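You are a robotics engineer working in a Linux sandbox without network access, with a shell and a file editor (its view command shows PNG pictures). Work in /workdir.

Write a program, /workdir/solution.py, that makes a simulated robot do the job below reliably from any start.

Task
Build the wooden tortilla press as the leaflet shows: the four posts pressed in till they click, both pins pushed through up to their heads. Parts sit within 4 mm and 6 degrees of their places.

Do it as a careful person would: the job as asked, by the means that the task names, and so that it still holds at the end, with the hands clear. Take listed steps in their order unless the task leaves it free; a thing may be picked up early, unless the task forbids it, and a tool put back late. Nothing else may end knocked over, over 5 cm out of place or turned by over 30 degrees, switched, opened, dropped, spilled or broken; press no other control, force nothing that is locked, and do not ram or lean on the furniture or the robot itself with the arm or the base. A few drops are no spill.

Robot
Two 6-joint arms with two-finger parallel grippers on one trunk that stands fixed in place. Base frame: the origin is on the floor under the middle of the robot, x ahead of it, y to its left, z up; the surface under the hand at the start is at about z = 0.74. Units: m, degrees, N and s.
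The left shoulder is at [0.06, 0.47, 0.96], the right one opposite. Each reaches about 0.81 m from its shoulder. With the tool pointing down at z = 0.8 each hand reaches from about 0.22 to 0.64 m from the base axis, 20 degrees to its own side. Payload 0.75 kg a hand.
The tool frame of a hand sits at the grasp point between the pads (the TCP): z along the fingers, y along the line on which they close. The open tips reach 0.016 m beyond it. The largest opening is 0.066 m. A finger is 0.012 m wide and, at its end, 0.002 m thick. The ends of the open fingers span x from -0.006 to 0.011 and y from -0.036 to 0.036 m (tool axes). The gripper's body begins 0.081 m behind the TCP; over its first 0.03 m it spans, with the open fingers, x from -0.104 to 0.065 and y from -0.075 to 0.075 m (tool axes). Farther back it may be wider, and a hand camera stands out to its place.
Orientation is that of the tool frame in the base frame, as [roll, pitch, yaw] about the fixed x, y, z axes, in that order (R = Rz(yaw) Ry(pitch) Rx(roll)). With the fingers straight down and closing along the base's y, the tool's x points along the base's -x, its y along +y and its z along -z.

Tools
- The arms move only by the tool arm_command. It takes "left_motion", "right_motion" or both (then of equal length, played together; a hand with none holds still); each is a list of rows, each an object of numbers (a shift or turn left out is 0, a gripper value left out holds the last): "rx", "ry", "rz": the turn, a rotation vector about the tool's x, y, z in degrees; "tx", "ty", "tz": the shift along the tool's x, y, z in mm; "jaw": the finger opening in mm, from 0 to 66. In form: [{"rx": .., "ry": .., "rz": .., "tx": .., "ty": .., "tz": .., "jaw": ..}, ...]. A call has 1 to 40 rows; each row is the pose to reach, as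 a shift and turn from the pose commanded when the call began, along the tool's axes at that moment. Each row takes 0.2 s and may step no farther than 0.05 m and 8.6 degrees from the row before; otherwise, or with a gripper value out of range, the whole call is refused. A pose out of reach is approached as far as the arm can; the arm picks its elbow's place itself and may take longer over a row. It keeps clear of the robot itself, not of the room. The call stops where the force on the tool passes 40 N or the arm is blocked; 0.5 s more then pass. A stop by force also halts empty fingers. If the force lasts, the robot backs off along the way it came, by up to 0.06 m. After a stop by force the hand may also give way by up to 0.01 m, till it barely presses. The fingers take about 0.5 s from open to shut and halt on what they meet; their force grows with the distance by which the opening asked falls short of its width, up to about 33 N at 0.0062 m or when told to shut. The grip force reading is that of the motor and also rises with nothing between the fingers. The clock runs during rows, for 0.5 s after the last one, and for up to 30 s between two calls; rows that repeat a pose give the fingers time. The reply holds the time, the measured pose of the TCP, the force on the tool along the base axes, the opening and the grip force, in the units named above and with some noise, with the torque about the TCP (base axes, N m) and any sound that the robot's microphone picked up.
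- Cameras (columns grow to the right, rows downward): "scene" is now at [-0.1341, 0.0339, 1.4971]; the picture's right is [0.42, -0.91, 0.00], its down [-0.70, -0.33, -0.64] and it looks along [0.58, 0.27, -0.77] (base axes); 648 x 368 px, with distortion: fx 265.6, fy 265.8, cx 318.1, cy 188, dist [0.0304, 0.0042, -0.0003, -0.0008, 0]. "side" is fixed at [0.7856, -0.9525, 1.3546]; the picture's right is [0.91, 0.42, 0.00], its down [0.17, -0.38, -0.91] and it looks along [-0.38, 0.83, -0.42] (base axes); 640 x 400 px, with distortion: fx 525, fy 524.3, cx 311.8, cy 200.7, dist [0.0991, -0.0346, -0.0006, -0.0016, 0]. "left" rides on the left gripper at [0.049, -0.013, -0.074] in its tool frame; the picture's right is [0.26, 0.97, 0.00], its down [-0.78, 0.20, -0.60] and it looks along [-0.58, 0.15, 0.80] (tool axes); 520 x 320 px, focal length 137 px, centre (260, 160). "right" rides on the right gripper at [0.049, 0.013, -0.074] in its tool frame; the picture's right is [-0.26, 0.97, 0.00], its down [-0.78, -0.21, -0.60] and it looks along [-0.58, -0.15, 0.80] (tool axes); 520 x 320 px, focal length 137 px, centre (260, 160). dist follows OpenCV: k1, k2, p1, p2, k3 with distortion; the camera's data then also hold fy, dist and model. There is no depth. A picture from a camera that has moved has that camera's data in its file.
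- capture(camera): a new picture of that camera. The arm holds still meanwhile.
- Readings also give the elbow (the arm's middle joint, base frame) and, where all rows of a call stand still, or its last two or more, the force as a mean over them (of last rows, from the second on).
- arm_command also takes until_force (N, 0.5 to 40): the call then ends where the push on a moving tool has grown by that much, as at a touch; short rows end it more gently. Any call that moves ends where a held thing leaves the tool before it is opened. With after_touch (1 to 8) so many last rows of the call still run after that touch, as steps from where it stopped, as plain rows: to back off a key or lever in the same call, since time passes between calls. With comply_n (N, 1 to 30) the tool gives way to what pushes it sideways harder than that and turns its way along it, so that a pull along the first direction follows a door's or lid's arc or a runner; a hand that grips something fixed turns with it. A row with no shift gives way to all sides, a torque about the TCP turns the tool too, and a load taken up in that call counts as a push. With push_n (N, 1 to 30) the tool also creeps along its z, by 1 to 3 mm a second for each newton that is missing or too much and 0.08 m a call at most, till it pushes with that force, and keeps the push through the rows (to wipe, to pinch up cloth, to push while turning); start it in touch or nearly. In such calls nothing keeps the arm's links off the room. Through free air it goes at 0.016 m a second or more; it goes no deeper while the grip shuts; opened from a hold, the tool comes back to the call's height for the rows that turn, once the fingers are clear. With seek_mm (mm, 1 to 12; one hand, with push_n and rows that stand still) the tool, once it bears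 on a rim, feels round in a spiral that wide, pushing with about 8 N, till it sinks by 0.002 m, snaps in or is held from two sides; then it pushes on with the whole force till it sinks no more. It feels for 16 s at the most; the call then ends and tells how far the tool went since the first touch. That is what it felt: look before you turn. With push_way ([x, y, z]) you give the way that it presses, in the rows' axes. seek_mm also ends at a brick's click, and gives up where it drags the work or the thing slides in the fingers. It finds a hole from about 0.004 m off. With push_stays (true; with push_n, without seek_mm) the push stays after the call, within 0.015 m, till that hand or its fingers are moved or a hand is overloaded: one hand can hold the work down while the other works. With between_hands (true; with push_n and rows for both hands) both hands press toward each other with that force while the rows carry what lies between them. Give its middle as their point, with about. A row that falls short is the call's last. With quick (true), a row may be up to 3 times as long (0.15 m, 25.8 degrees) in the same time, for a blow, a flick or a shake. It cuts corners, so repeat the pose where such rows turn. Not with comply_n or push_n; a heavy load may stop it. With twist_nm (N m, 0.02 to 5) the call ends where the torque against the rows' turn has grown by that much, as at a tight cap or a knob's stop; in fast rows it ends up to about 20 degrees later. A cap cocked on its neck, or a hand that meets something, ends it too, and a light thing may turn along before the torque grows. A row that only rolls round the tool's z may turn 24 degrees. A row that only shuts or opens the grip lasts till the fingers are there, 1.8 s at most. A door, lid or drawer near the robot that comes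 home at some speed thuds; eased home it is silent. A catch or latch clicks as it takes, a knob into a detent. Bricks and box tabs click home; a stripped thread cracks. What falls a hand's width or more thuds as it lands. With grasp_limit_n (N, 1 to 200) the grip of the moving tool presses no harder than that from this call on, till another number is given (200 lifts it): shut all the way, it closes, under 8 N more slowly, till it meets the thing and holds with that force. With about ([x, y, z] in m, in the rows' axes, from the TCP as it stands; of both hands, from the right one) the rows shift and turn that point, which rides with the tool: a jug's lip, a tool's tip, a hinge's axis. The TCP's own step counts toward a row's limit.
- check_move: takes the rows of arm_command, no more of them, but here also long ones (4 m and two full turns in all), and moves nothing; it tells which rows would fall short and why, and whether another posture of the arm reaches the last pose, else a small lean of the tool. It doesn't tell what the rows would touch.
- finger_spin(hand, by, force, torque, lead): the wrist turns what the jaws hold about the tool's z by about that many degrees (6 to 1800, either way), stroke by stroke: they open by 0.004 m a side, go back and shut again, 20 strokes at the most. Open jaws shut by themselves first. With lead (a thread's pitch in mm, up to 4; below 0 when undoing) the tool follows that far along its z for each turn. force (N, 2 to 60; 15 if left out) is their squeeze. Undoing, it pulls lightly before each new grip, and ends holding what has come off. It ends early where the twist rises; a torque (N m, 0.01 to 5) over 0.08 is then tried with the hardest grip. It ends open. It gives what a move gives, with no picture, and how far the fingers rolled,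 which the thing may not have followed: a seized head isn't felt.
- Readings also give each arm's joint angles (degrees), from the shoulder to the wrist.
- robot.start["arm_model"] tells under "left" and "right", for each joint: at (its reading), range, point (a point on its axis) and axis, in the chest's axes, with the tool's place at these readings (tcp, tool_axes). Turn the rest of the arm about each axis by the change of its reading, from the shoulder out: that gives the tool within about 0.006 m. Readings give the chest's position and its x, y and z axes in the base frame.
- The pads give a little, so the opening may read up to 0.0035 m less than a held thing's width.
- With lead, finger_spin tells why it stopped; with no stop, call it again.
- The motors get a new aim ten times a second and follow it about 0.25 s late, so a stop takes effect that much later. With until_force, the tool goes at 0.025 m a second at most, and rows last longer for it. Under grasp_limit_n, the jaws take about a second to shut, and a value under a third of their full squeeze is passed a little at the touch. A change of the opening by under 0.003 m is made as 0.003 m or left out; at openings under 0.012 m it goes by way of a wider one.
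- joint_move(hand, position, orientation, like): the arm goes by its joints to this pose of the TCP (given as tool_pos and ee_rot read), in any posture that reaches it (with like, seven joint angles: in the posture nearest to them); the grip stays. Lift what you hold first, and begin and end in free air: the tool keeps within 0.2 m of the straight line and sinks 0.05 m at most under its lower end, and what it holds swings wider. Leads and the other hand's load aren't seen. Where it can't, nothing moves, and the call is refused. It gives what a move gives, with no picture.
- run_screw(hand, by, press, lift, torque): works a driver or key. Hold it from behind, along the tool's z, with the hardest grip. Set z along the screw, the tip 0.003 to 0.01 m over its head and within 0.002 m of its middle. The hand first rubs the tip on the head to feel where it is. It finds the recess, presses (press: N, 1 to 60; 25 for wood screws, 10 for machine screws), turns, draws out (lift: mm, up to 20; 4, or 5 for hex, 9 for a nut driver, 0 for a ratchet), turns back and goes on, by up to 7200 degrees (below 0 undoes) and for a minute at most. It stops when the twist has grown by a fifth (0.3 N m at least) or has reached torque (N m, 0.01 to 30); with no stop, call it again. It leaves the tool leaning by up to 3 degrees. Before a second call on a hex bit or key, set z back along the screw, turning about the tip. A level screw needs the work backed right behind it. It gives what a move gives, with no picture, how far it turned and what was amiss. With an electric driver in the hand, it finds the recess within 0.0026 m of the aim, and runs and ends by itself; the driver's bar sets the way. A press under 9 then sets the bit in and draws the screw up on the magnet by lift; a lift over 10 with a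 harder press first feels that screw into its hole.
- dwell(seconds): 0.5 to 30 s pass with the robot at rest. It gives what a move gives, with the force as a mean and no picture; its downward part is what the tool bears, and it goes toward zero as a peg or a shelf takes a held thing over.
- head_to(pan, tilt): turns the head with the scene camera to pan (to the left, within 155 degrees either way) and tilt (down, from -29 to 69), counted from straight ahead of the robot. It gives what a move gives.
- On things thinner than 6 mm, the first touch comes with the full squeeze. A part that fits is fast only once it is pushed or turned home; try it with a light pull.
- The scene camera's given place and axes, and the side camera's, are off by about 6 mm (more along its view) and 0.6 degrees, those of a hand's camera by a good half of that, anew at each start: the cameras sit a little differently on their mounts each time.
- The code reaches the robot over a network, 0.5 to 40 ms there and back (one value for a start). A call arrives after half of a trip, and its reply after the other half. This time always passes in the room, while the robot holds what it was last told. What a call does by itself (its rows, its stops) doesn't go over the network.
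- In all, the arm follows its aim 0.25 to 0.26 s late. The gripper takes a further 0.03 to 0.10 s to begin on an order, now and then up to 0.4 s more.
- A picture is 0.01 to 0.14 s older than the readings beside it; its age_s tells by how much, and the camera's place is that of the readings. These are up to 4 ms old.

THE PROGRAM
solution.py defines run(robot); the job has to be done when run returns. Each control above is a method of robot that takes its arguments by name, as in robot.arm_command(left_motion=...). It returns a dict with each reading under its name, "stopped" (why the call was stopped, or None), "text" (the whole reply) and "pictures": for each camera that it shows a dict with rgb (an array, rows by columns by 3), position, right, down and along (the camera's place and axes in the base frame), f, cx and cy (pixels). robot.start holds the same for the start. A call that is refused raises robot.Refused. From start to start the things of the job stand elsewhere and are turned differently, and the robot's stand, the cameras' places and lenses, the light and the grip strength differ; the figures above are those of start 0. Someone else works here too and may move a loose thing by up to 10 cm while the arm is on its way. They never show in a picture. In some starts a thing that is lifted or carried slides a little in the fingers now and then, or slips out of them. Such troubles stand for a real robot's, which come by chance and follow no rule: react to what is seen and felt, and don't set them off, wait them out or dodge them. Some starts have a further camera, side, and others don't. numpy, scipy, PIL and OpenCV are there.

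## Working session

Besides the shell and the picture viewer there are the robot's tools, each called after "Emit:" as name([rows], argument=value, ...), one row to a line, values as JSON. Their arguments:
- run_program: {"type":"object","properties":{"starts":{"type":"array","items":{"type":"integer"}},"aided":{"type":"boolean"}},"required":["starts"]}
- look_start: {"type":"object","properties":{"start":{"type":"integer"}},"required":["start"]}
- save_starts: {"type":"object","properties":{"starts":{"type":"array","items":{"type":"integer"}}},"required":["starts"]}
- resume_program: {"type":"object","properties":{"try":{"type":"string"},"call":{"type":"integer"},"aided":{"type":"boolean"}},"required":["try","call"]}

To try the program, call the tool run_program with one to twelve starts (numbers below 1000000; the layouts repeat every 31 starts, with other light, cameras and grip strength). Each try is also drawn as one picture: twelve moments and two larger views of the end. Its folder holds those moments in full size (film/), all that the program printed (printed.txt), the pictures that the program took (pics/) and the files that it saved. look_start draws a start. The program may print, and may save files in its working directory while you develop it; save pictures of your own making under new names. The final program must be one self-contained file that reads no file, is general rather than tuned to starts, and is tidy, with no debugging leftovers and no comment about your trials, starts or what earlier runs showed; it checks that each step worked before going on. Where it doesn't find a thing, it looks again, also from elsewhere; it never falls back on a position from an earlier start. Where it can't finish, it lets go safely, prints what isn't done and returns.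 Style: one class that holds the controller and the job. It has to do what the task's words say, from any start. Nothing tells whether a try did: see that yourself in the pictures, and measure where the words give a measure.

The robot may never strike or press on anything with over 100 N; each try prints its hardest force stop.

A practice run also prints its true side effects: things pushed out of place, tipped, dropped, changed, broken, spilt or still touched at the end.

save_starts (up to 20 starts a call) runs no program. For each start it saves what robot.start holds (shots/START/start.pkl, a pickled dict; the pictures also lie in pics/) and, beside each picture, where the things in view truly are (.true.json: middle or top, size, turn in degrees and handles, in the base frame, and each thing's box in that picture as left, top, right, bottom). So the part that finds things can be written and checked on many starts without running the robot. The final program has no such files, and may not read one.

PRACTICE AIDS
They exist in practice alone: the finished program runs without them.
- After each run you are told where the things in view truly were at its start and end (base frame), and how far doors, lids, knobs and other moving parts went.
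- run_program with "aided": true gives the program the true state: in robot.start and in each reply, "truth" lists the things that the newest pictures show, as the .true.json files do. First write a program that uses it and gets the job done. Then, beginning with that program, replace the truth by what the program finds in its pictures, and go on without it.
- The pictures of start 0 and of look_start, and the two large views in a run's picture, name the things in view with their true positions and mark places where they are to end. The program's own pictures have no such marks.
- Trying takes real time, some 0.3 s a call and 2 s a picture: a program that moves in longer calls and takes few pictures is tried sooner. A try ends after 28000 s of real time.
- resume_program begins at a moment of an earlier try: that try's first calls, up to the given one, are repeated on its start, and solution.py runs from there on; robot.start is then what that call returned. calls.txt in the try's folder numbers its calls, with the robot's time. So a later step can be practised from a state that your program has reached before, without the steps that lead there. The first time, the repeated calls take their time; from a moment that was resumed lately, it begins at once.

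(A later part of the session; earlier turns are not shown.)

```bash
cd /workdir && cat src/a_geom.py src/b_shapes.py
```

```text
"""Builds the wooden tortilla press with two arms.

One Kalman filter holds the poses of all things and the errors of the arms and cameras. It is fed by fitting the
edges of solid models to the pictures. Grasps, handovers and paths are searched for on that estimate.
Lengths are in metres and angles in degrees, except in the shapes, which are drawn in millimetres.
"""
from types import SimpleNamespace as Record

import cv2
import numpy as np
from scipy.linalg import block_diag
from scipy.spatial import ConvexHull
from scipy.spatial.transform import Rotation

MM = 0.001
TABLE = 0.74
X, Y, Z = np.eye(3)
norm = np.linalg.norm


# ---------------------------------------------------------------- poses

def shift(*offset):
    """The pose(s) that only shift, given as x, y, z or as an array of vectors."""
    offset = np.asarray(offset if len(offset) == 3 else offset[0], float)
    pose = np.tile(np.eye(4), offset.shape[:-1] + (1, 1))
    pose[..., :3, 3] = offset
    return pose


def turn(axis, degrees):
    """The pose(s) that only turn about a unit axis."""
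    angle = np.radians(degrees)[..., None, None]
    cross = np.zeros((4, 4))
    cross[:3, :3] = np.cross(np.eye(3), axis)
    return np.eye(4) + np.sin(angle) * cross + (1 - np.cos(angle)) * (cross @ cross)


def frame(y_axis, z_axis, origin=(0, 0, 0)):
    pose = shift(origin)
    pose[:3, :3] = np.c_[np.cross(y_axis, z_axis), y_axis, z_axis]
    return pose


def inverse(pose):
    result = pose.copy()
    result[..., :3, :3] = np.swapaxes(pose[..., :3, :3], -1, -2)
    result[..., :3, 3:] = -result[..., :3, :3] @ pose[..., :3, 3:]
    return result


def apply(pose, points):
    return points @ np.swapaxes(pose[..., :3, :3], -1, -2) + pose[..., None, :3, 3]


def from_twist(twist):
    """A pose from a shift and a rotation vector in radians."""
    pose = shift(twist[:3])
    pose[:3, :3] = cv2.Rodrigues(np.array(twist[3:], float))[0]
    return pose


def to_twist(pose):
    return np.r_[pose[:3, 3], Rotation.from_matrix(pose[:3, :3]).as_rotvec()]


def adjoint(pose):
    rotation = pose[:3, :3]
    return np.block([[rotation, np.cross(np.eye(3), pose[:3, 3]) @ rotation], [np.zeros((3, 3)), rotation]])


def spread(millimetres, degrees):
    """The covariance of a twist with these standard deviations."""
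    return np.diag(np.r_[np.ones(3) * millimetres * MM, np.ones(3) * np.radians(degrees)] ** 2)


def unit(vector):
    return vector / (norm(vector, axis=-1, keepdims=True) + 1e-12)


def angle_between(a, b):
    return np.degrees(np.arccos(np.clip((a * b).sum(-1), -1, 1)))


# ---------------------------------------------------------------- the arms

SHOULDERS = {"left": np.array([0.06, 0.47, 0.96]), "right": np.array([0.06, -0.47, 0.96])}
UPPER_ARM, ELBOW_SET, FOREARM, HAND = 0.30585, 11.227, 0.3, 0.1998
JOINT_AXES = (Z, Y, Y, Z, Y, Z)
LINKS = (shift(0, 0, 0), shift(0, 0, 0), shift(UPPER_ARM * turn(Y, ELBOW_SET)[:3, 2]), shift(0, 0, 0),
         shift(0, 0, FOREARM), shift(0, 0, 0))
STIFFNESS = np.radians([43, 265, 227, 10, 37, 10.4])
JOINT_RANGE = np.array([[-175, -104, 2, -175, -105, -175], [175, 70, 178, 175, 126, 175.0]])


def chain(side, joints):
    """The frames of the six joints and of the tool."""
    frames, pose = [], shift(SHOULDERS[side])
    for i, (link, axis) in enumerate(zip(LINKS, JOINT_AXES)):
        pose = pose @ link @ turn(axis, joints[..., i])
        frames.append(pose)
    return frames + [pose @ shift(0, 0, HAND)]


def joint_torques(frames, point, force):
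    """The torque about each joint of a force at a point of the hand."""
    return np.array([joint[:3, :3] @ axis @ np.cross(point - joint[:3, 3], force)
                     for joint, axis in zip(frames, JOINT_AXES)])


def gravity_torques(frames, payload):
    """The torque of the arm's weight and of a payload about each joint."""
    places = [frames[2][:3, 3], frames[4][:3, 3], (frames[4][:3, 3] + frames[6][:3, 3]) / 2, frames[6][:3, 3]]
    weights = 9.81 * np.array([1.0, 0.7, 0.7, payload])
    return np.array([frames[i][:3, :3] @ JOINT_AXES[i] @ np.cross(weights @ (places - frames[i][:3, 3]) if i < 2 else
                                                                  weights[1:] @ (places[1:] - frames[i][:3, 3]), -Z)
                     for i in range(6)])


def hand_camera_mount(side):
    way = 1 if side == "left" else -1
    pose = shift(0.0487, -0.0128 * way, -0.0742)
    pose[:3, :3] = Rotation.from_matrix([[0.2561 * way, -0.7752, -0.5774], [0.9666, 0.2049 * way, 0.1538 * way],
                                         [-0.0009 * way, -0.5975, 0.8018]]).as_matrix()
    return pose


def postures(side, tool):
    """The joint angles that reach the tool pose(s), for both ways to bend the wrist; NaN out of reach."""
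    wrist = tool[..., :3, 3] - HAND * tool[..., :3, 2] - SHOULDERS[side]
    waist = np.degrees(np.arctan2(wrist[..., 1], wrist[..., 0]))
    cosine = ((wrist ** 2).sum(-1) - UPPER_ARM ** 2 - FOREARM ** 2) / (2 * UPPER_ARM * FOREARM)
    bend = np.arccos(np.where(np.abs(cosine) < 1, cosine, np.nan))
    lean = (np.arctan2(norm(wrist[..., :2], axis=-1), wrist[..., 2])
            - np.arctan2(FOREARM * np.sin(bend), UPPER_ARM + FOREARM * cosine))
    shoulder, elbow = np.degrees(lean) - ELBOW_SET, np.degrees(bend) + ELBOW_SET
    rest = turn(Y, -shoulder - elbow) @ turn(Z, -waist) @ tool
    pitch = np.degrees(np.arccos(np.clip(rest[..., 2, 2], -1, 1)))
    return np.stack([np.stack([waist, shoulder, elbow,
                               np.degrees(np.arctan2(way * rest[..., 1, 2], way * rest[..., 0, 2])), way * pitch,
                               np.degrees(np.arctan2(way * rest[..., 2, 1], -way * rest[..., 2, 0]))], -1)
                     for way in (1, -1)], -2)


def strain(joints):
    """How awkward a posture is: grows near the joints' stops and near straight joints, infinite beyond."""
    room = np.minimum(joints - JOINT_RANGE[0], JOINT_RANGE[1] - joints)
    room = np.concatenate([(room - [3, 1.5, 3, 5, 4, 5]) / [10, 5, 10, 20, 12, 15],
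                           (joints[..., 2:3] - ELBOW_SET - 13) / 22, (np.abs(joints[..., 4:5]) - 10) / 20], -1)
    cost = (2 * np.clip(1 - room, 0, 1) ** 2).sum(-1) + (joints[..., 3] / 110) ** 2 + 0.3 * (joints[..., 4] < 0)
    return np.where((room > 0).all(-1), cost, np.inf)


# ---------------------------------------------------------------- shapes

COLOURS = dict(table=(205, 165, 115), brown=(180, 108, 70), green=(70, 170, 70), red=(235, 65, 65),
               yellow=(250, 215, 60), pine=(245, 215, 155), beech=(225, 188, 122), hole=(45, 25, 18),
               pine_hole=(110, 75, 40), green_hole=(18, 45, 16), red_hole=(70, 14, 12),
               black=(45, 42, 45), steel=(240, 235, 228), robot=(35, 33, 35),
               green_dot=(90, 200, 90), red_dot=(240, 90, 90), paper=(235, 235, 235))


def box(x0, x1, y0, y1, z0, z1):
    return [(x, y, z) for x in (x0, x1) for y in (y0, y1) for z in (z0, z1)]


def arc(u, v, radius, start=0, end=360, pieces=16):
    angles = np.radians(np.linspace(start, end, pieces + 1))
    return list(zip(u + radius * np.cos(angles), v + radius * np.sin(angles)))


def along_y(profile, *ys):
    return [(x, y, z) for x, z in profile for y in ys]


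def make_solid(corners, colour):
    """A convex solid with its planes and with samples of its edges: place, way, both normals, length."""
    corners = np.unique(np.round(np.array(corners, float) * MM, 7), axis=0)
    hull = ConvexHull(corners)
    planes = hull.equations[np.unique(np.round(hull.equations, 4), axis=0, return_index=True)[1]]
    samples = []
    for i, face in enumerate(hull.simplices):
        for k, j in enumerate(hull.neighbors[i]):
            normals = hull.equations[[i, j], :3]
            a, b = corners[np.delete(face, k)]
            length = norm(b - a)
            if j > i and normals[0] @ normals[1] < 0.9995 and length > 1.2 * MM:
                count = int(np.clip(round(length / (1.5 * MM)), 1, 100))
                samples += [np.r_[a + (b - a) * (n + 0.5) / count, (b - a) / length, normals.ravel(), length / count]
                            for n in range(count)]
    return Record(corners=corners, planes=planes, colour=COLOURS[colour], edges=np.array(samples),
                  faces=corners[hull.simplices], normals=hull.equations[:, :3])


def make_model(*parts, creases=True):
    """What a camera sees of a thing: a set of coloured convex solids, with or without the edges within a colour."""
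    solids = [make_solid(*part) for part in parts]
    most = max(len(solid.planes) for solid in solids)
    corners = np.vstack([solid.corners for solid in solids])
    middle = (corners.min(0) + corners.max(0)) / 2
    return Record(planes=np.array([solid.planes[np.arange(most) % len(solid.planes)] for solid in solids]),
                  colours=np.array([solid.colour for solid in solids], float),
                  edges=np.vstack([solid.edges for solid in solids]),
                  owner=np.concatenate([[i] * len(solid.edges) for i, solid in enumerate(solids)]),
                  corners=corners, middle=middle, radius=norm(corners - middle, axis=1).max(), creases=creases,
                  solids=solids)


def surface(model, count=400):
    """Points spread over the outside of a model, with their normals, their solids and the area of each."""
    faces, normals = (np.vstack([getattr(solid, name) for solid in model.solids]) for name in ("faces", "normals"))
    owners = np.concatenate([[i] * len(solid.faces) for i, solid in enumerate(model.solids)])
    areas = np.cumsum(norm(np.cross(faces[:, 1] - faces[:, 0], faces[:, 2] - faces[:, 0]), axis=1) / 2)
    index = np.searchsorted(areas, (np.arange(count) + 0.5) / count * areas[-1])
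    points = np.einsum("nk,nkc->nc", np.random.default_rng(0).dirichlet(np.ones(3), count), faces[index])
    beyond = model.planes[..., :3] @ (points + 1e-5 * normals[index]).T + model.planes[..., 3:]
    outside = (beyond.max(1) > 0).all(0)
    return Record(points=points[outside], normals=normals[index][outside], solids=owners[index][outside],
                  area=areas[-1] / count)


def make_blocks(*bounds):
    """What a thing takes up: boxes, each as its pose and half sizes."""
    return [(shift(np.reshape(b, (3, 2)).mean(1) * MM), np.diff(np.reshape(b, (3, 2))).ravel() * MM / 2)
            for b in bounds]


def skin(blocks, step):
    """Points on the faces of boxes."""
    points = []
    for pose, half in blocks:
        grid = np.stack(np.meshgrid(*[np.linspace(-1, 1, int(np.ceil(2 * h / step)) + 1) for h in half]), -1)
        grid = grid.reshape(-1, 3)
        points.append(apply(pose, grid[np.abs(grid).max(1) == 1] * half))
    return np.vstack(points)


def placed(pose, blocks):
    return [(pose @ own, half) for own, half in blocks]


def distances(points, blocks, limit=0.03):
    """Each point's distance from the nearest box, negative inside, and at most the limit."""
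    flat = points.reshape(-1, 3).astype(np.float32)
    result = np.full(len(flat), limit, np.float32)
    if len(flat):
        columns = np.ascontiguousarray(flat.T)
        low, high = columns.min(1), columns.max(1)
        for pose, half in blocks:
            middle, extent = pose[:3, 3], np.abs(pose[:3, :3]) @ half + limit
            if (middle + extent > low).all() and (middle - extent < high).all():
                near = np.flatnonzero(np.logical_and.reduce(
                    [np.abs(columns[i] - np.float32(middle[i])) < extent[i] for i in range(3)]))
                beyond = np.abs(pose[:3, :3].T @ (columns[:, near] - middle[:, None])) - half[:, None]
                gap = norm(np.maximum(beyond, 0), axis=0) + np.minimum(beyond.max(0), 0)
                result[near] = np.minimum(result[near], gap)
    return result.reshape(points.shape[:-1])


PAD = np.array([(x, 0, z) for z in range(-7, 16, 2) for x in range(-5, 14, 2)
                if -1 - 0.18 * (16 - z) <= x <= 9 + 0.22 * (16 - z)]) * MM
TIP, WIDEST = np.array([4, 0, 16]) * MM, 66 * MM


def make_grips(axis, width, face, points, angles=range(0, 360, 15)):
    """Tool poses that close along the axis at these points of a face, each with its width and its weakness."""
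    low, high = (np.reshape(face, (3, 2)) * MM).T
    grips = []
    for point in np.array(points) * MM:
        for angle in angles:
            approach = turn(axis, angle)[:3, :3] @ (-Y if axis[2] else -Z)
            for depth in (4 * MM, 10 * MM):
                for way in (1, -1):
                    pose = frame(way * axis, approach, point + depth * approach) @ shift(-TIP)
                    pad = apply(pose, PAD)
                    area = ((pad >= low) & (pad <= high)).all(1).sum() * 4
                    if area >= 48:
                        grips.append((pose, width * MM, 90 / area))
    return grips


def make_shape(parts, bounds, grips=(), symmetry=(Z, 1), lead=(0, 0, 0), centre=(0, 0, 0), mass=0.0,
               blur=(0.25, 0.2), lies=((X, 0),), hole=None):
    """A kind of thing. Its lead is the point that has to find its place; its centre is that of its mass; its blur is
    how far off it may seem to be; it lies turned in one of the given ways."""
    blocks = make_blocks(*bounds)
    shape = Record(model=make_model(*parts), blocks=blocks, mass=mass, blur=spread(*blur), hole=hole,
                   symmetries=turn(symmetry[0], np.arange(symmetry[1]) * 360 / symmetry[1]),
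                   lead=np.array(lead) * MM, centre=np.array(centre) * MM)
    shape.holders = ("base", "board", "plate", "rest") if 0 < mass < 0.2 else ()
    shape.surface, shape.skin = surface(shape.model), skin(blocks, 14 * MM if grips else 40 * MM)
    shape.lies = np.array([turn(*way) @ shift(-shape.model.middle) for way in lies])
    shape.lies[:, 2, 3] -= apply(shape.lies, shape.model.corners)[..., 2].min(1)
    if grips:
        poses, widths, weakness = map(np.array, zip(*grips))
        leverage = norm(apply(poses, PAD).mean(1) - shape.centre, axis=1) * mass * 250
        shape.grips = (shape.symmetries[:, None] @ poses).reshape(-1, 4, 4)
        shape.widths, shape.weakness = (np.tile(a, symmetry[1]) for a in (widths, weakness + leverage))
    return shape


def make_post(hole, tenon, colour, holds):
    def profile(radius):
        return arc(0, hole, radius, 0, 180, 8) + [(-radius, 0), (radius, 0)]

    points = [(0, 0, z) for z in holds]
    return make_shape(
        [(along_y(profile(15), -6.3, 6.3) + along_y(profile(14), -7.3, 7.3), colour),
         (box(-tenon, tenon, -4.2, 4.2, -16, 0.5), "pine"),
         (along_y(arc(0, hole, 4.3, pieces=12), -7.33, 7.33), colour + "_hole")],
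        [(-15, 15, -7.3, 7.3, 0, hole + 8), (-10, 10, -7.3, 7.3, hole, hole + 15), (-tenon, tenon, -4.2, 4.2, -16, 0)],
        make_grips(X, 30, (-1, 1, -6.5, 6.5, 0, hole + 2), points)
        + make_grips(Y, 14.6, (-14, 14, -1, 1, 0, hole + 12), points + [(0, 0, hole + 2)]),
        (Z, 2), lead=(0, 0, -16), centre=(0, 0, hole / 2 + 3), mass=0.0004 * hole, lies=((X, 90), (Y, 90), (X, 0)),
        hole=hole * MM)


def pin_parts(x, z):
    """Of a pin's shaft only the shine shows, which lies off its axis by x and z."""
    return [(along_y(arc(0, 0, 9.2), -15.7, 0), "black"),
            (along_y(arc(x, z, 1.95), -1, 70) + along_y(arc(x / 3, z / 3, 0.9), 77, 78), "steel")]


HINGE, POST_Y, POST_HALF = 101.7, 23.5, 7.3
LOW_HOLE, HIGH_HOLE, RIB_TOP = 31, 80, 46
SHAPES = {
    "base": make_shape(
        [(box(-130, 130, -85, 85, -22, 0), "brown")]
        + [(box(x - half, x + half, y - 4.6, y + 4.6, -1, 0.03), "hole")
           for x, half in ((-HINGE, 7.25), (HINGE, 10.6)) for y in (-POST_Y, POST_Y)]
        + [([(u, v, z) for u, v in arc(x, y, 9) for z in (-1, 0.03)], colour)
           for x, colour in ((-HINGE, "green_dot"), (HINGE, "red_dot")) for y in (-60, 60)],
        [(-130, 130, -85, 85, -22, 0)]),
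    "plate": make_shape(
        [(box(-85, 85, -85, 85, 0, 15.5), "brown"),
         (along_y(arc(-HINGE, LOW_HOLE, 14.7, 90, 270, 8) + [(78, 15), (78, 45.7)], -15, 15), "brown"),
         (box(-15.2, 15.2, -5.1, 5.1, 45, 45.73), "hole"),
         (along_y(arc(-HINGE, LOW_HOLE, 4.3, pieces=12), -15.03, 15.03), "hole")],
        [(-85, 85, -85, 85, 0, 16), (-117, 78, -15, 15, 16, RIB_TOP)],
        make_grips(Y, 30, (-100, 76, -1, 1, 16, RIB_TOP), [(x, 0, 31) for x in (-15, -6, 3)], range(-45, 46, 15)),
        lead=(-HINGE, 0, LOW_HOLE), centre=(-6, 0, 15), mass=0.4),
    "short post": make_post(LOW_HOLE, 7.1, "green", (7, 16, 24)),
    "tall post": make_post(HIGH_HOLE, 10.6, "red", (9, 25, 42, 58, 72)),
    "block": make_shape(
        [(box(-30, 30, -14, 14, 1, 21) + box(-29, 29, -15, 15, 1, 21) + box(-29, 29, -14, 14, 0, 22), "yellow"),
         (box(-14.5, 14.5, -4.5, 4.5, -12, 0.5), "pine")],
        [(-30, 30, -15, 15, 0, 22), (-14.5, 14.5, -4.5, 4.5, -12, 0)],
        make_grips(Y, 30, (-29, 29, -1, 1, 1, 21), [(x, 0, 12) for x in (-20, -10, 0, 10, 20)])
        + make_grips(Z, 22, (-29, 29, -14, 14, 10, 12), [(x, 0, 11) for x in (-25, 25)])
        + make_grips(X, 60, (-1, 1, -14, 14, 1, 21), [(0, 0, 12)]),
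        (Z, 2), lead=(0, 0, -12), centre=(0, 0, 10), mass=0.03,
        lies=((X, 0), (X, 90), (X, 180), (X, 49), (X, 20), (Y, 20), (Y, 38), (Y, 90))),
    "lever": make_shape(
        [(along_y(arc(0, 0, 12, -90, 90, 8) + [(-161, 12), (-161, -12)], -15, 15), "beech"),
         ([(x, u, v) for x, r in ((-160, 8.6), (-215, 11.8), (-226, 11), (-232, 7), (-234, 3))
           for u, v in arc(0, 0, r)], "beech"),
         (along_y(arc(0, 0, 4.3, pieces=12), -15.03, 15.03), "pine_hole")],
        [(-161, 12, -15, 15, -12, 12), (-234, -161, -12, 12, -12, 12)],
        make_grips(Y, 30, (-160, 5, -1, 1, -11, 11), [(-x, 0, 0) for x in range(30, 151, 20)], range(-60, 61, 15))
        + make_grips(Z, 24, (-160, 5, -14, 14, -1, 1), [(-x, 0, 0) for x in (50, 100, 150)], range(-45, 46, 15)),
        (X, 2), centre=(-98, 0, 0), mass=0.1, lies=((X, 0), (X, 90))),
    "pin": make_shape(
        pin_parts(0, 0),
        [(-8.5, 8.5, -16, 0, -8.5, 8.5), (-3.7, 3.7, 0, 78, -3.7, 3.7)],
        make_grips(X, 18.5, (-1, 1, -16, 0, -4, 4), [(0, -8, 0)], range(-60, 61, 15))
        + make_grips(X, 7.8, (-1, 1, 0, 69, -3, 3), [(0, y, 0) for y in (14, 27, 36, 45, 58)], range(-45, 46, 15)),
        (Y, 24), lead=(0, 78, 0), centre=(0, 27, 0), mass=0.035, blur=(0.6, 1.0), lies=((X, 0), (X, -4))),
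    "board": make_shape(
        [(box(-110, 110, -60, 60, -20, 0), "pine")]
        + [(box(x - half, x + half, y - 5.3, y + 5.3, -1, 0.03), "pine_hole")
           for x, y, half in ((-75, -30, 7.6), (0, -30, 7.6), (70, -30, 15.7), (-40, 35, 11.1), (40, 35, 11.1))],
        [(-110, 110, -60, 60, -20, 0)]),
    "rest": make_shape(
        [(box(-70, 70, -35, 35, 0, 5), "beech")] + [(box(-60, 60, y - 4.8, y + 4.8, 4, 18), "beech") for y in (-20, 25)],
        [(-70, 70, -35, 35, 0, 5)] + [(-60, 60, y - 4.8, y + 4.8, 0, 25) for y in (-20, 25)]),
    "leaflet": make_shape(
        [([(x, y, z) for x in (-210, 210) for y, z in ((-96, 0), (-94, 0), (50, 265), (52, 264))], "paper")],
        [(-210, 210, -96 + 0.54 * z, 96, 0, z + 30) for z in range(0, 265, 30)]),
}

PIN_MODELS = [make_model(*pin_parts(x, z)) for x, z in arc(0, 0, 1.3, pieces=12)[:12]]


def shown(shape, pose):
    """The model of a shape and its pose. The shine on a pin stays on top however the pin is rolled."""
    if shape is SHAPES["pin"]:
        return PIN_MODELS[round(np.degrees(np.arctan2(pose[2, 2], pose[2, 0])) / 30) % 12], pose
    return shape.model, pose


PLATFORM = (-250, 170, -650, 650, 783, 833)
PLATFORM_MODEL, PLATFORM_BLOCKS = make_model((box(*PLATFORM), "robot")), make_blocks(PLATFORM)

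# A finger's sections as z, least x, greatest x and thickness; the gripper's body; both in the tool's frame.
FINGER = ((15.85, -1.05, 8.9, 0.15), (-15, -6.6, 15.8, 11.7))
FINGER_ROOM = ((16, -2, 10, 2), (0, -6, 12.5, 8), (-15, -12, 16, 14), (-30, -20, 21, 21), (-50, -28, 32, 24),
               (-78, -21, 25, 22))
BODY = ((-33, 25, -75, 75, -105, -77), (25, 62, -20, 20, -92, -72), (-104, -30, -24, 24, -130, -90),
        (-35, 35, -35, 35, -230, -105))


def finger_corners(sections, way):
    return [(x, way * y, z) for z, x0, x1, thick in sections for x in (x0, x1) for y in (0, thick)]


def finger_skin():
    heights = np.r_[16:-8:-3, -8:-79:-7]
    sections = [np.interp(-heights, *(np.array(FINGER_ROOM)[:, [0, i]] * [-1, 1]).T) for i in (1, 2, 3)]
    return np.array([(x, y, z) for z, x0, x1, thick in zip(heights, *sections)
                     for x in np.linspace(x0, x1, 4) for y in (0, thick)]) * MM


FINGERTIP_MODELS = [make_model((finger_corners(FINGER, way), "robot"), creases=False) for way in (1, -1)]
KNUCKLE_MODELS = [make_model((finger_corners(((-14, -7.5, 16, 12), (-34, -13, 26, 22), (-44, -17, 32, 24),
                                              (-54, -21, 32, 24), (-78, -21, 25, 24)), way), "robot"))
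                  for way in (1, -1)]
BODY_MODEL = make_model(*[(box(*bounds), "robot") for bounds in BODY])
LIMB_BOUNDS = (-30, 30, -35, 35, -30, 330)
LIMB_MODEL, LIMB_BLOCKS = make_model((box(*LIMB_BOUNDS), "robot")), make_blocks(LIMB_BOUNDS)
BODY_BLOCKS = make_blocks(*BODY)
FINGER_BLOCKS = [make_blocks(*[(lower[1], lower[2], *sorted((0, way * lower[3])), lower[0], upper[0])
                               for upper, lower in zip(FINGER_ROOM, FINGER_ROOM[1:])]) for way in (1, -1)]
FINGER_SKIN, BODY_SKIN = finger_skin(), skin(BODY_BLOCKS, 30 * MM)
SKIN_MARGIN = np.clip(-0.08 * np.r_[FINGER_SKIN[:, 2], FINGER_SKIN[:, 2], BODY_SKIN[:, 2]] - 0.002, 0, 0.01)


def gripper_skin(opening):
    """Points on the gripper for the given opening(s)."""
    finger = FINGER_SKIN + np.multiply.outer(opening, Y / 2)[..., None, :]
    return np.concatenate([finger, finger * [1, -1, 1], np.broadcast_to(BODY_SKIN, finger.shape[:-2] + BODY_SKIN.shape)], -2)


def gripper_blocks(opening):
    return (BODY_BLOCKS + placed(shift(0, opening / 2, 0), FINGER_BLOCKS[0])
            + placed(shift(0, -opening / 2, 0), FINGER_BLOCKS[1]))


def make_field(blocks, bounds, cell):
    """A quick way to the distance of points from boxes."""
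    low, high = np.reshape(bounds, (3, 2)).T * MM
    axes = [np.arange(a, b, cell) for a, b in zip(low, high)]
    table = distances(np.stack(np.meshgrid(*axes, indexing="ij"), -1), blocks, 0.012)
    return lambda *point: table[tuple(((point[i] - np.float32(low[i] - cell / 2)) / np.float32(cell)).astype(np.int32)
                                      .clip(0, len(axes[i]) - 1) for i in range(3))]


SWEPT_FINGER = make_field(FINGER_BLOCKS[0] + placed(shift(0, 0.004, 0), FINGER_BLOCKS[0])
                          + placed(shift(0, 0.008, 0), FINGER_BLOCKS[0]), (-44, 48, -14, 48, -94, 31), MM)
SOLID_BODY = make_field(BODY_BLOCKS, (-120, 80, 0, 92, -250, -55), 3 * MM)


def handovers(shape, grip, width):
    """What it costs to hand the part over from this grip to each of the shape's grips."""
    relative = (inverse(grip) @ shape.grips).astype(np.float32)
    apart = np.degrees(np.arccos(relative[:, 2, 2].clip(-1, 1)))
    gap = np.where(apart > 55, shape.leeway, 0)
    finger = FINGER_SKIN + 0.008 * Y * (FINGER_SKIN[:, 1:2] > 0)
    for taken in np.unique(shape.widths):
        points = np.vstack([(finger + Y * taken / 2) * [1, way, 1] for way in (1, -1)] + [BODY_SKIN])
        for thin in (23, 1):
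            rows = np.flatnonzero((shape.widths == taken) & (gap > 2.5 * MM))
            some = np.c_[points, np.ones(len(points))][::thin].T.astype(np.float32)
            x, y, z = (relative[rows, i] @ some for i in range(3))
            room = np.minimum(SWEPT_FINGER(x, np.abs(y) - np.float32(width / 2), z), SOLID_BODY(x, np.abs(y), z) - 0.003)
            gap[rows] = np.minimum(gap[rows], room.min(1))
    cost = 2 + ((apart - 105) / 50) ** 2 + 4 * np.maximum(1 - gap / 0.009, 0) ** 2
    return np.where(gap > 2.5 * MM, cost, np.inf).astype(np.float32)


def handover_table(shape):
    """The handovers from each grip, without its like ones. A heavy part is not handed over."""
    if not hasattr(shape, "table"):
        own = len(shape.grips) // len(shape.symmetries)
        points = apply(shape.grips[:own], gripper_skin(np.minimum(shape.widths[:own] + 0.016, WIDEST)))
        leeway = 2 * (distances(points, shape.blocks) - SKIN_MARGIN).min(1) * (shape.mass < 0.2)
        shape.leeway = np.tile(leeway, len(shape.symmetries))
        shape.table = np.array([handovers(shape, *grip) for grip in zip(shape.grips[:own], shape.widths)])
    return shape.table
```

```bash
cd /workdir && cat src/bb_steps.py src/c_vision.py src/cc_detect.py
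```

```text
def make_step(name, kind, place, way, hover, rim, tilt, sight, host="base", short=0):
    """A part's place on its host and the way it goes in; from how far off it starts and where its lead meets the
    rim; how well a tilted hand does for it and how much it matters to see its lead; and by how much it is first
    left short of its place."""
    place = shift(np.array(place) * MM)
    return Record(name=name, kind=kind, host=host, place=place, entered=shift(-way * short * MM) @ place, way=way,
                  hover=hover * MM, rim=rim * MM, tilt=tilt, sight=sight, short=short * MM)


STEPS = (
    [make_step(f"{colour} post {n + 1}", kind, (x, y, 0), -Z, 45, 16, 25, 1.5)
     for colour, kind, x in (("green", "short post", -HINGE), ("red", "tall post", HINGE))
     for n, y in enumerate((-POST_Y, POST_Y))]
    + [make_step("top plate", "plate", (0, 0, 0), -Z, 110, 30, 40, 0),
       make_step("pin of the plate", "pin", (-HINGE, -POST_Y - POST_HALF, LOW_HOLE), Y, 45, 26, 45, 2, short=52),
       make_step("pressure block", "block", (0, 0, RIB_TOP), -Z, 45, 12, 35, 1, host="plate"),
       make_step("lever", "lever", (HINGE, 0, HIGH_HOLE), -Z, 55, 27, 40, 0),
       make_step("pin of the lever", "pin", (HINGE, -POST_Y - POST_HALF, HIGH_HOLE), Y, 45, 26, 45, 2, short=52)])

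# ---------------------------------------------------------------- pictures

def stated_pose(picture):
    pose = shift(picture["position"])
    pose[:3, :3] = Rotation.from_matrix(np.c_[picture["right"], picture["down"], picture["along"]]).as_matrix()
    return pose


def project(picture, points):
    """Pixels of points that are given in the camera's frame."""
    x, y = points[..., 0] / points[..., 2], points[..., 1] / points[..., 2]
    if "dist" in picture:
        k1, k2, p1, p2, k3 = picture["dist"]
        r = np.minimum(x * x + y * y, 3)
        grow = 1 + r * (k1 + r * (k2 + r * k3))
        x, y = x * grow + 2 * p1 * x * y + p2 * (r + 2 * x * x), y * grow + p1 * (r + 2 * y * y) + 2 * p2 * x * y
    return np.stack([picture["f"] * x + picture["cx"], picture.get("fy", picture["f"]) * y + picture["cy"]], -1) - 0.5


def in_frame(picture, pixels, border=3):
    return ((pixels > border) & (pixels < np.array(picture["rgb"].shape[1::-1]) - 1 - border)).all(-1)


def cast(scene, eye, rays):
    """What each ray meets first among the scene's (model, pose) pairs and the table."""
    count = len(rays)
    hit = Record(depth=np.where(rays[:, 2] < -1e-3, (TABLE - eye[2]) / np.minimum(rays[:, 2], -1e-3), 9.0) + 0.006,
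                 thing=np.full(count, -1), solid=np.zeros(count, int), normal=np.tile(Z, (count, 1)),
                 colour=np.tile(np.array(COLOURS["table"], float), (count, 1)))
    for k, (model, pose) in enumerate(scene):
        origin, ways = (eye - pose[:3, 3]) @ pose[:3, :3], rays @ pose[:3, :3]
        middle = model.middle - origin
        near = np.flatnonzero(middle @ middle - np.maximum(ways @ middle, 0) ** 2 < model.radius ** 2)
        if not len(near):
            continue
        slope = (ways[near] @ model.planes[..., :3].reshape(-1, 3).T).reshape(len(near), *model.planes.shape[:2])
        slope[np.abs(slope) < 1e-9] = 1e-9
        reach = -(model.planes[..., :3] @ origin + model.planes[..., 3]) / slope
        entries = np.where(slope < 0, reach, -9)
        face, entry = entries.argmax(2), entries.max(2)
        entry[(entry > np.where(slope > 0, reach, 9).min(2)) | (entry < 0)] = 99
        rows = np.flatnonzero(entry.min(1) < hit.depth[near])
        solid, near = entry[rows].argmin(1), near[rows]
        hit.depth[near], hit.thing[near], hit.solid[near] = entry[rows, solid], k, solid
        hit.normal[near] = model.planes[solid, face[rows, solid], :3] @ pose[:3, :3].T
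        hit.colour[near] = model.colours[solid]
    return hit


def features(colours):
    """Brightness and two hues, scaled so that a change of light moves them little."""
    level = colours.sum(-1) / 3 + 15
    return np.stack([0.35 * np.log(level), (colours[..., 0] - colours[..., 1]) / level,
                     (colours[..., 1] - colours[..., 2]) / level], -1)


def outline(picture, camera, scene, k, gap=2.0):
    """Samples of the edges of the scene's k-th thing that should show, about gap pixels apart."""
    model, pose = scene[k]
    edges, relative = model.edges, inverse(camera) @ pose
    sight = edges[:, :3] - inverse(relative)[:3, 3]
    front = [(sight * edges[:, i:i + 3]).sum(1) < 0 for i in (6, 9)]
    sharp = (edges[:, 6:9] * edges[:, 9:12]).sum(1) < 0.6
    points = apply(relative, edges[:, :3])
    index = np.flatnonzero(((front[0] != front[1]) | (front[0] & sharp)) & (points[:, 2] > 0.01))
    points = points[index]
    pixels = project(picture, points)
    steps = project(picture, points + edges[index, 3:6] @ relative[:3, :3].T * edges[index, 12:]) - pixels
    run = np.cumsum(np.minimum(norm(steps, axis=1), gap)) // gap
    keep = in_frame(picture, pixels) & (np.diff(run, prepend=0) > 0)
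    index, points, pixels, steps = index[keep], points[keep], pixels[keep], unit(steps[keep])
    normals = np.c_[-steps[:, 1], steps[:, 0]]
    distance, aside = norm(points, axis=1), np.c_[normals, np.zeros(len(index))] * 0.8 / picture["f"]
    rays = unit(np.vstack([points / points[:, 2:] + way * aside for way in (-1, 1)])) @ camera[:3, :3].T
    hit = Record(**{name: value.reshape(2, len(index), *value.shape[1:])
                    for name, value in vars(cast(scene, camera[:3, 3], rays)).items()})
    slack = 0.002 + 3 * distance / picture["f"]
    own = (hit.thing == k) & (hit.solid == model.owner[index]) & (np.abs(hit.depth - distance) < 2 * slack)
    differs = (hit.colour[0] != hit.colour[1]).any(1) | (model.creases & (hit.normal.prod(0).sum(1) < 0.7))
    good = own.any(0) & differs & (own | (hit.depth > distance - 0.6 * slack)).all(0)
    lit = hit.colour * (0.55 + 0.45 * np.clip(hit.normal[..., 2:], 0, 1))
    pull = picture["f"] / points[:, 2:] * np.c_[normals, -(normals * points[:, :2]).sum(1) / points[:, 2]]
    pull = pull @ relative[:3, :3]
    return Record(pixels=pixels[good], normals=normals[good], sides=lit[:, good], index=index[good],
                  jacobian=np.c_[pull, np.cross(edges[index, :3], pull)][good])


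def responses(picture, edges, reach):
    """How much each place on each edge's normal, in half pixels, looks like that edge; and the colours there."""
    offsets = np.arange(-reach - 1, reach + 1.01, 0.5)
    image = picture.setdefault("float", picture["rgb"].astype(np.float32))
    colours = 0
    for aside in (-1, 0, 1):
        centres = edges.pixels + aside * edges.normals[:, ::-1] * [1, -1]
        grid = (centres[:, None] + edges.normals[:, None] * offsets[:, None]).astype(np.float32)
        colours = colours + cv2.remap(image, grid, None, cv2.INTER_LINEAR, borderMode=cv2.BORDER_REPLICATE) / 3
    seen = features(colours)
    step, expected = seen[:, 4:] - seen[:, :-4], features(edges.sides[1]) - features(edges.sides[0])
    scale = np.c_[np.full(len(expected), 0.2), np.repeat(0.1 + 0.22 * norm(expected[:, 1:], axis=1)[:, None], 2, 1)]
    actual, wanted = step / scale[:, None], (expected / scale)[:, None]
    part = np.clip((actual * wanted).sum(2) / ((wanted ** 2).sum(2) + 1e-6), 0.5, 1.4)
    likeness = np.exp(-0.5 * ((actual - part[..., None] * wanted) ** 2).sum(2))
    return offsets[2:-2], norm(step, axis=2) * likeness, colours


def match(picture, edges, reach):
    """The offset in pixels and the strength of the best edge near each sample."""
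    offsets, response, colours = responses(picture, edges, reach)
    rows = np.arange(len(response))
    peak = (response >= np.roll(response, 1, 1)) & (response > np.roll(response, -1, 1))
    peak[:, [0, -1]] = False
    best = (np.sqrt(response) * peak * np.exp(-0.5 * (offsets / reach) ** 2)).argmax(1)
    slope = np.einsum("nsc,nc->ns", colours[:, 3:-1] - colours[:, 1:-3], colours[rows, best + 4] - colours[rows, best])
    window = np.clip(best[:, None] + np.arange(-3, 4), 0, len(offsets) - 1)
    weight = np.maximum(slope[rows[:, None], window], 0)
    weight = np.maximum(weight - 0.3 * weight.max(1, keepdims=True), 0) + 1e-9
    return (weight * offsets[window]).sum(1) / weight.sum(1), response[rows, best] * peak[rows, best]


def root(covariance):
    values, vectors = np.linalg.eigh(covariance)
    return vectors * np.sqrt(np.maximum(values, 1e-14))


def search(picture, edges, covariance):
    """The twist within the covariance that lays the samples best on edges, by a random search that narrows."""
    factor = root(covariance)
    thin = slice(None, None, len(edges.pixels) // 200 + 1)
    edges = Record(pixels=edges.pixels[thin], normals=edges.normals[thin], sides=edges.sides[:, thin],
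                   jacobian=edges.jacobian[thin])
    moves = (edges.jacobian @ factor).astype(np.float32)
    scatter = np.percentile(norm(moves, axis=1), 80)
    if scatter < 0.7:
        return np.zeros(6)
    reach = int(np.clip(3.5 * scatter, 4, 40))
    response = np.minimum(responses(picture, edges, reach)[1], 0.15).astype(np.float32)
    response[:, [0, -1]] = 0
    random = np.random.default_rng(0)
    trials = random.normal(size=(int(np.clip(400 * scatter, 400, 4000)), 6))
    first = np.arange(len(moves)) * response.shape[1]
    for blur, scale in ((0.6, 0.5), (0.45, 0.3), (0.3, 0.15), (0.15, 0.08), (0, 0)):
        soft = cv2.GaussianBlur(response, (0, 1), max(1.0, blur * min(scatter, 12))).ravel()
        places = np.clip(2 * (trials.astype(np.float32) @ moves.T + reach) + 0.5, 0, 4 * reach).astype(int)
        score = soft[first + places].sum(1) - 0.03 * (trials ** 2).sum(1)
        best = trials[np.argsort(-score)[:20]]
        trials = np.vstack([best, np.repeat(best, 40, 0)
                            + scale * random.normal(size=(800, 6)) * random.random((800, 1))])
    return factor @ best[0]


def fit(picture, camera, scene, k, covariance, fewest=10):
    """Fits the scene's k-th thing to the picture. Gives the twist of the thing, its information matrix and how
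    many of its edges were met; None where too little of it shows."""
    model, pose = scene[k]
    factor = root(covariance)

    def sample(twist):
        return outline(picture, camera,
                       scene[:k] + [(model, pose @ from_twist(twist))] + scene[k + 1:], k)

    edges = sample(np.zeros(6))
    if len(edges.pixels) < fewest:
        return None
    twist = search(picture, edges, covariance)
    for reach in (3, 2, 1.5) if twist.any() else (2,):
        edges = sample(twist) if twist.any() else edges
        if len(edges.pixels) < fewest:
            return None
        offsets, strength = match(picture, edges, reach)
        trust, start = np.clip(strength / 0.15, 0, 1) ** 2 * (strength > 0.025), twist
        for _ in range(6):
            misses = offsets - edges.jacobian @ (twist - start)
            weight = trust / (1 + (misses / (0.3 * reach)) ** 2) ** 2 / 0.6 ** 2
            information = edges.jacobian.T @ (edges.jacobian * weight[:, None])
            evidence = edges.jacobian.T @ (weight * offsets) + information @ start
            twist = factor @ np.linalg.solve(factor.T @ information @ factor + np.eye(6), factor.T @ evidence)
    slack = np.clip(0.4 * MM * norm(edges.jacobian[:, :3], axis=1), 0.8, 1.3)
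    met = np.clip((strength - 0.015) / 0.05, 0, 1) * (np.abs(offsets - edges.jacobian @ (twist - start)) < slack)
    plain = np.clip(norm(features(edges.sides[1]) - features(edges.sides[0]), axis=1) / 0.4, 0.25, 1)
    return Record(relative=inverse(camera) @ pose @ from_twist(twist), twist=twist, information=information,
                  slope=evidence - information @ twist, count=len(met), share=met @ plain / plain.sum(), edges=edges)



def pixel_rays(picture):
    """The way that each pixel looks, in the camera's frame."""
    height, width = picture["rgb"].shape[:2]
    pixels = np.stack(np.meshgrid(np.arange(width), np.arange(height)), -1).reshape(-1, 1, 2) + 0.5
    matrix = np.array([[picture["f"], 0, picture["cx"]], [0, picture.get("fy", picture["f"]), picture["cy"]], [0, 0, 1]])
    flat = cv2.undistortPoints(pixels, matrix, np.array(picture.get("dist", [0.0] * 5)))[:, 0]
    return unit(np.c_[flat, np.ones(len(flat))])


def evened(picture, table):
    """The features of all pixels, with the light evened out by those that should show the table."""
    rgb, wanted = picture["rgb"].astype(np.float32) + 1, np.array(COLOURS["table"], np.float32)
    table = table.reshape(rgb.shape[:2])
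    usual = np.median(rgb[table] if table.sum() > 300 else rgb.reshape(-1, 3), 0)
    miss = (features(rgb * wanted / usual) - features(wanted)) / [0.12, 0.06, 0.06]
    weight = (table * np.exp(-0.5 * (miss ** 2).sum(2)) + 1e-3)[..., None]
    sums = np.dstack([np.where(weight > 2e-3, rgb, usual) * weight, weight]).astype(np.float32)
    sums = cv2.GaussianBlur(sums, (0, 0), 22)
    return features(rgb * wanted * sums[..., 3:] / sums[..., :3]).reshape(-1, 3).astype(np.float32)


def likelihood(seen, colour, upward):
    """How likely the features are on a face of this colour: in plain light, in glare or in shade."""
    colour, total = np.array(colour, float), 0.05
    for share, looks, scatter in ((0.65 if upward else 0.1, colour * 1.04, (0.04, 0.02, 0.02)),
                                  (0.25 if upward else 0.1, np.minimum(colour + 35, 260), (0.06, 0.04, 0.04)),
                                  (0.1 if upward else 0.8, colour * [0.5, 0.42, 0.3], (0.11, 0.06, 0.05))):
        middle = features(looks)
        scatter = scatter + np.array([0, 0.13, 0.13]) * max(0.1, norm(middle[1:]) - 0.15) + 1.5 / (looks.mean() + 15)
        miss = (seen - middle.astype(np.float32)) / scatter.astype(np.float32)
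        total = total + np.float32(share / 15.75 / scatter.prod()) * np.exp(-0.5 * np.einsum("nc,nc->n", miss, miss))
    return total


def read_view(picture, camera, scene):
    """What is left to explain in a picture: for each pixel its ray, how far off the scene lies there, and how likely
    its colour is for that."""
    rays = pixel_rays(picture) @ camera[:3, :3].T
    hit = cast(scene, camera[:3, 3], rays)
    x, y, _ = (camera[:3, 3] + rays * hit.depth[:, None]).T
    table = (hit.thing < 0) & (x > 0.2) & (x < 0.8) & (y > -0.33) & (y < 0.75)
    seen, usual = evened(picture, table), np.zeros(len(rays), np.float32)
    codes = (hit.colour @ [2 ** 17, 2 ** 9, 2] + (hit.normal[:, 2] > 0.3)).astype(int)
    for code, first in zip(*np.unique(codes, return_index=True)):
        usual[codes == code] = likelihood(seen[codes == code], hit.colour[first], code % 2)
    beyond = (hit.thing < 0) & ~table
    usual[beyond] += likelihood(seen[beyond], COLOURS["brown"], True)
    return Record(picture=picture, camera=camera, rays=rays, depth=hit.depth, seen=seen, usual=usual + 0.5)


def evidence(view, model):
    """For each solid, its sides and its top, how much each pixel speaks for it."""
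    maps = {(colour, upward): np.log(likelihood(view.seen, colour, upward) / view.usual).clip(-3, 3)
            for colour in set(map(tuple, model.colours)) for upward in (False, True)}
    return np.array([[maps[tuple(colour), upward] for upward in (False, True)] for colour in model.colours])


def rough_score(view, shape, maps, poses, thin=1):
    """How well each pose of the shape explains the picture, by points on its surface."""
    samples, relative = shape.surface, (inverse(view.camera) @ poses).astype(np.float32)
    points = apply(relative, samples.points[::thin].astype(np.float32))
    points[..., 2] = np.maximum(points[..., 2], 0.02)
    facing = -np.einsum("hnc,hnc->hn", points, samples.normals[::thin] @ np.swapaxes(relative[:, :3, :3], 1, 2))
    pixels = project(view.picture, points) + 0.5
    index = np.where(in_frame(view.picture, pixels, 0), pixels.astype(int) @ [1, view.picture["rgb"].shape[1]], -1)
    shows = (facing > 0) & (index >= 0) & (norm(points, axis=2) < view.depth[index] + 0.005)
    upward = (poses[:, 2, :3] @ samples.normals[::thin].T > 0.3).astype(int)
    area = facing / points[..., 2] ** 3 * samples.area * thin * view.picture["f"] ** 2
    return (maps[samples.solids[::thin], upward, index] * area * shows).sum(1)


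def exact_score(view, model, maps, pose):
    """How well the model explains the picture, pixel by pixel."""
    middle = apply(pose, model.middle[None])[0] - view.camera[:3, 3]
    near = np.flatnonzero(middle @ middle - np.maximum(view.rays @ middle, 0) ** 2 < model.radius ** 2)
    hit = cast([(model, pose)], view.camera[:3, 3], view.rays[near])
    shows = (hit.thing == 0) & (hit.depth < view.depth[near] + 0.005)
    return maps[hit.solid, (hit.normal[:, 2] > 0.3).astype(int), near][shows].sum()


def suggest(view, shape, maps, level, allowed, count):
    """The likeliest poses in which the shape lies about, unlike each other. The function level gives the height of
    what lies under places, and allowed tells where it may be."""
    random, eye = np.random.default_rng(0), view.camera[:3, 3]

    def lying(ways, places):
        return shift(np.c_[places[:, :2], level(places)]) @ turn(Z, places[:, 2]) @ shape.lies[ways]

    spots = eye + view.rays * (view.depth - 0.02)[:, None]
    chance = cv2.blur(maps[0].max(0).reshape(view.picture["rgb"].shape[:2]), (3, 3)).ravel().clip(0) ** 3
    chance *= allowed(spots, shape.model.radius) * (spots[:, 2] < TABLE + 0.05 + shape.model.radius)
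    if not chance.any():
        return []
    seeds = random.choice(len(chance), 5000, p=chance / chance.sum(dtype=float))
    ways, places = random.integers(len(shape.lies), size=len(seeds)), np.c_[spots[seeds, :2], random.random(len(seeds)) * 360]
    own = random.choice(shape.surface.points[shape.surface.solids == 0], len(seeds))
    own = apply(lying(ways, places), own[:, None])[:, 0]
    places[:, :2] += (eye + view.rays[seeds] * ((own[:, 2] - eye[2]) / np.minimum(view.rays[seeds, 2], -0.01))[:, None] - own)[:, :2]
    size = shape.model.radius
    for thin, keep, scale in ((4, 120, 0.25), (3, 60, 0.15), (2, 40, 0.08), (1, 30, 0.04), (1, count, 0)):
        score = rough_score(view, shape, maps, lying(ways, places), thin)
        score[~allowed(places, 0)] = 0
        kept, free = [], score > 0
        while free.any() and len(kept) < keep:
            kept.append(np.argmax(score * free))
            apart = places - places[kept[-1]]
            free &= (ways != ways[kept[-1]]) | (norm(apart[:, :2], axis=1) > size / 2) | (np.cos(np.radians(apart[:, 2])) < 0.85)
        if not kept or not scale:
            return list(lying(ways[kept], places[kept])) if kept else []
        noise = random.normal(size=(len(kept), 25, 3)) * np.linspace(0, scale, 25)[:, None] * [size, size, 70]
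        ways, places = np.repeat(ways[kept], 25), (places[kept][:, None] + noise).reshape(-1, 3)
```

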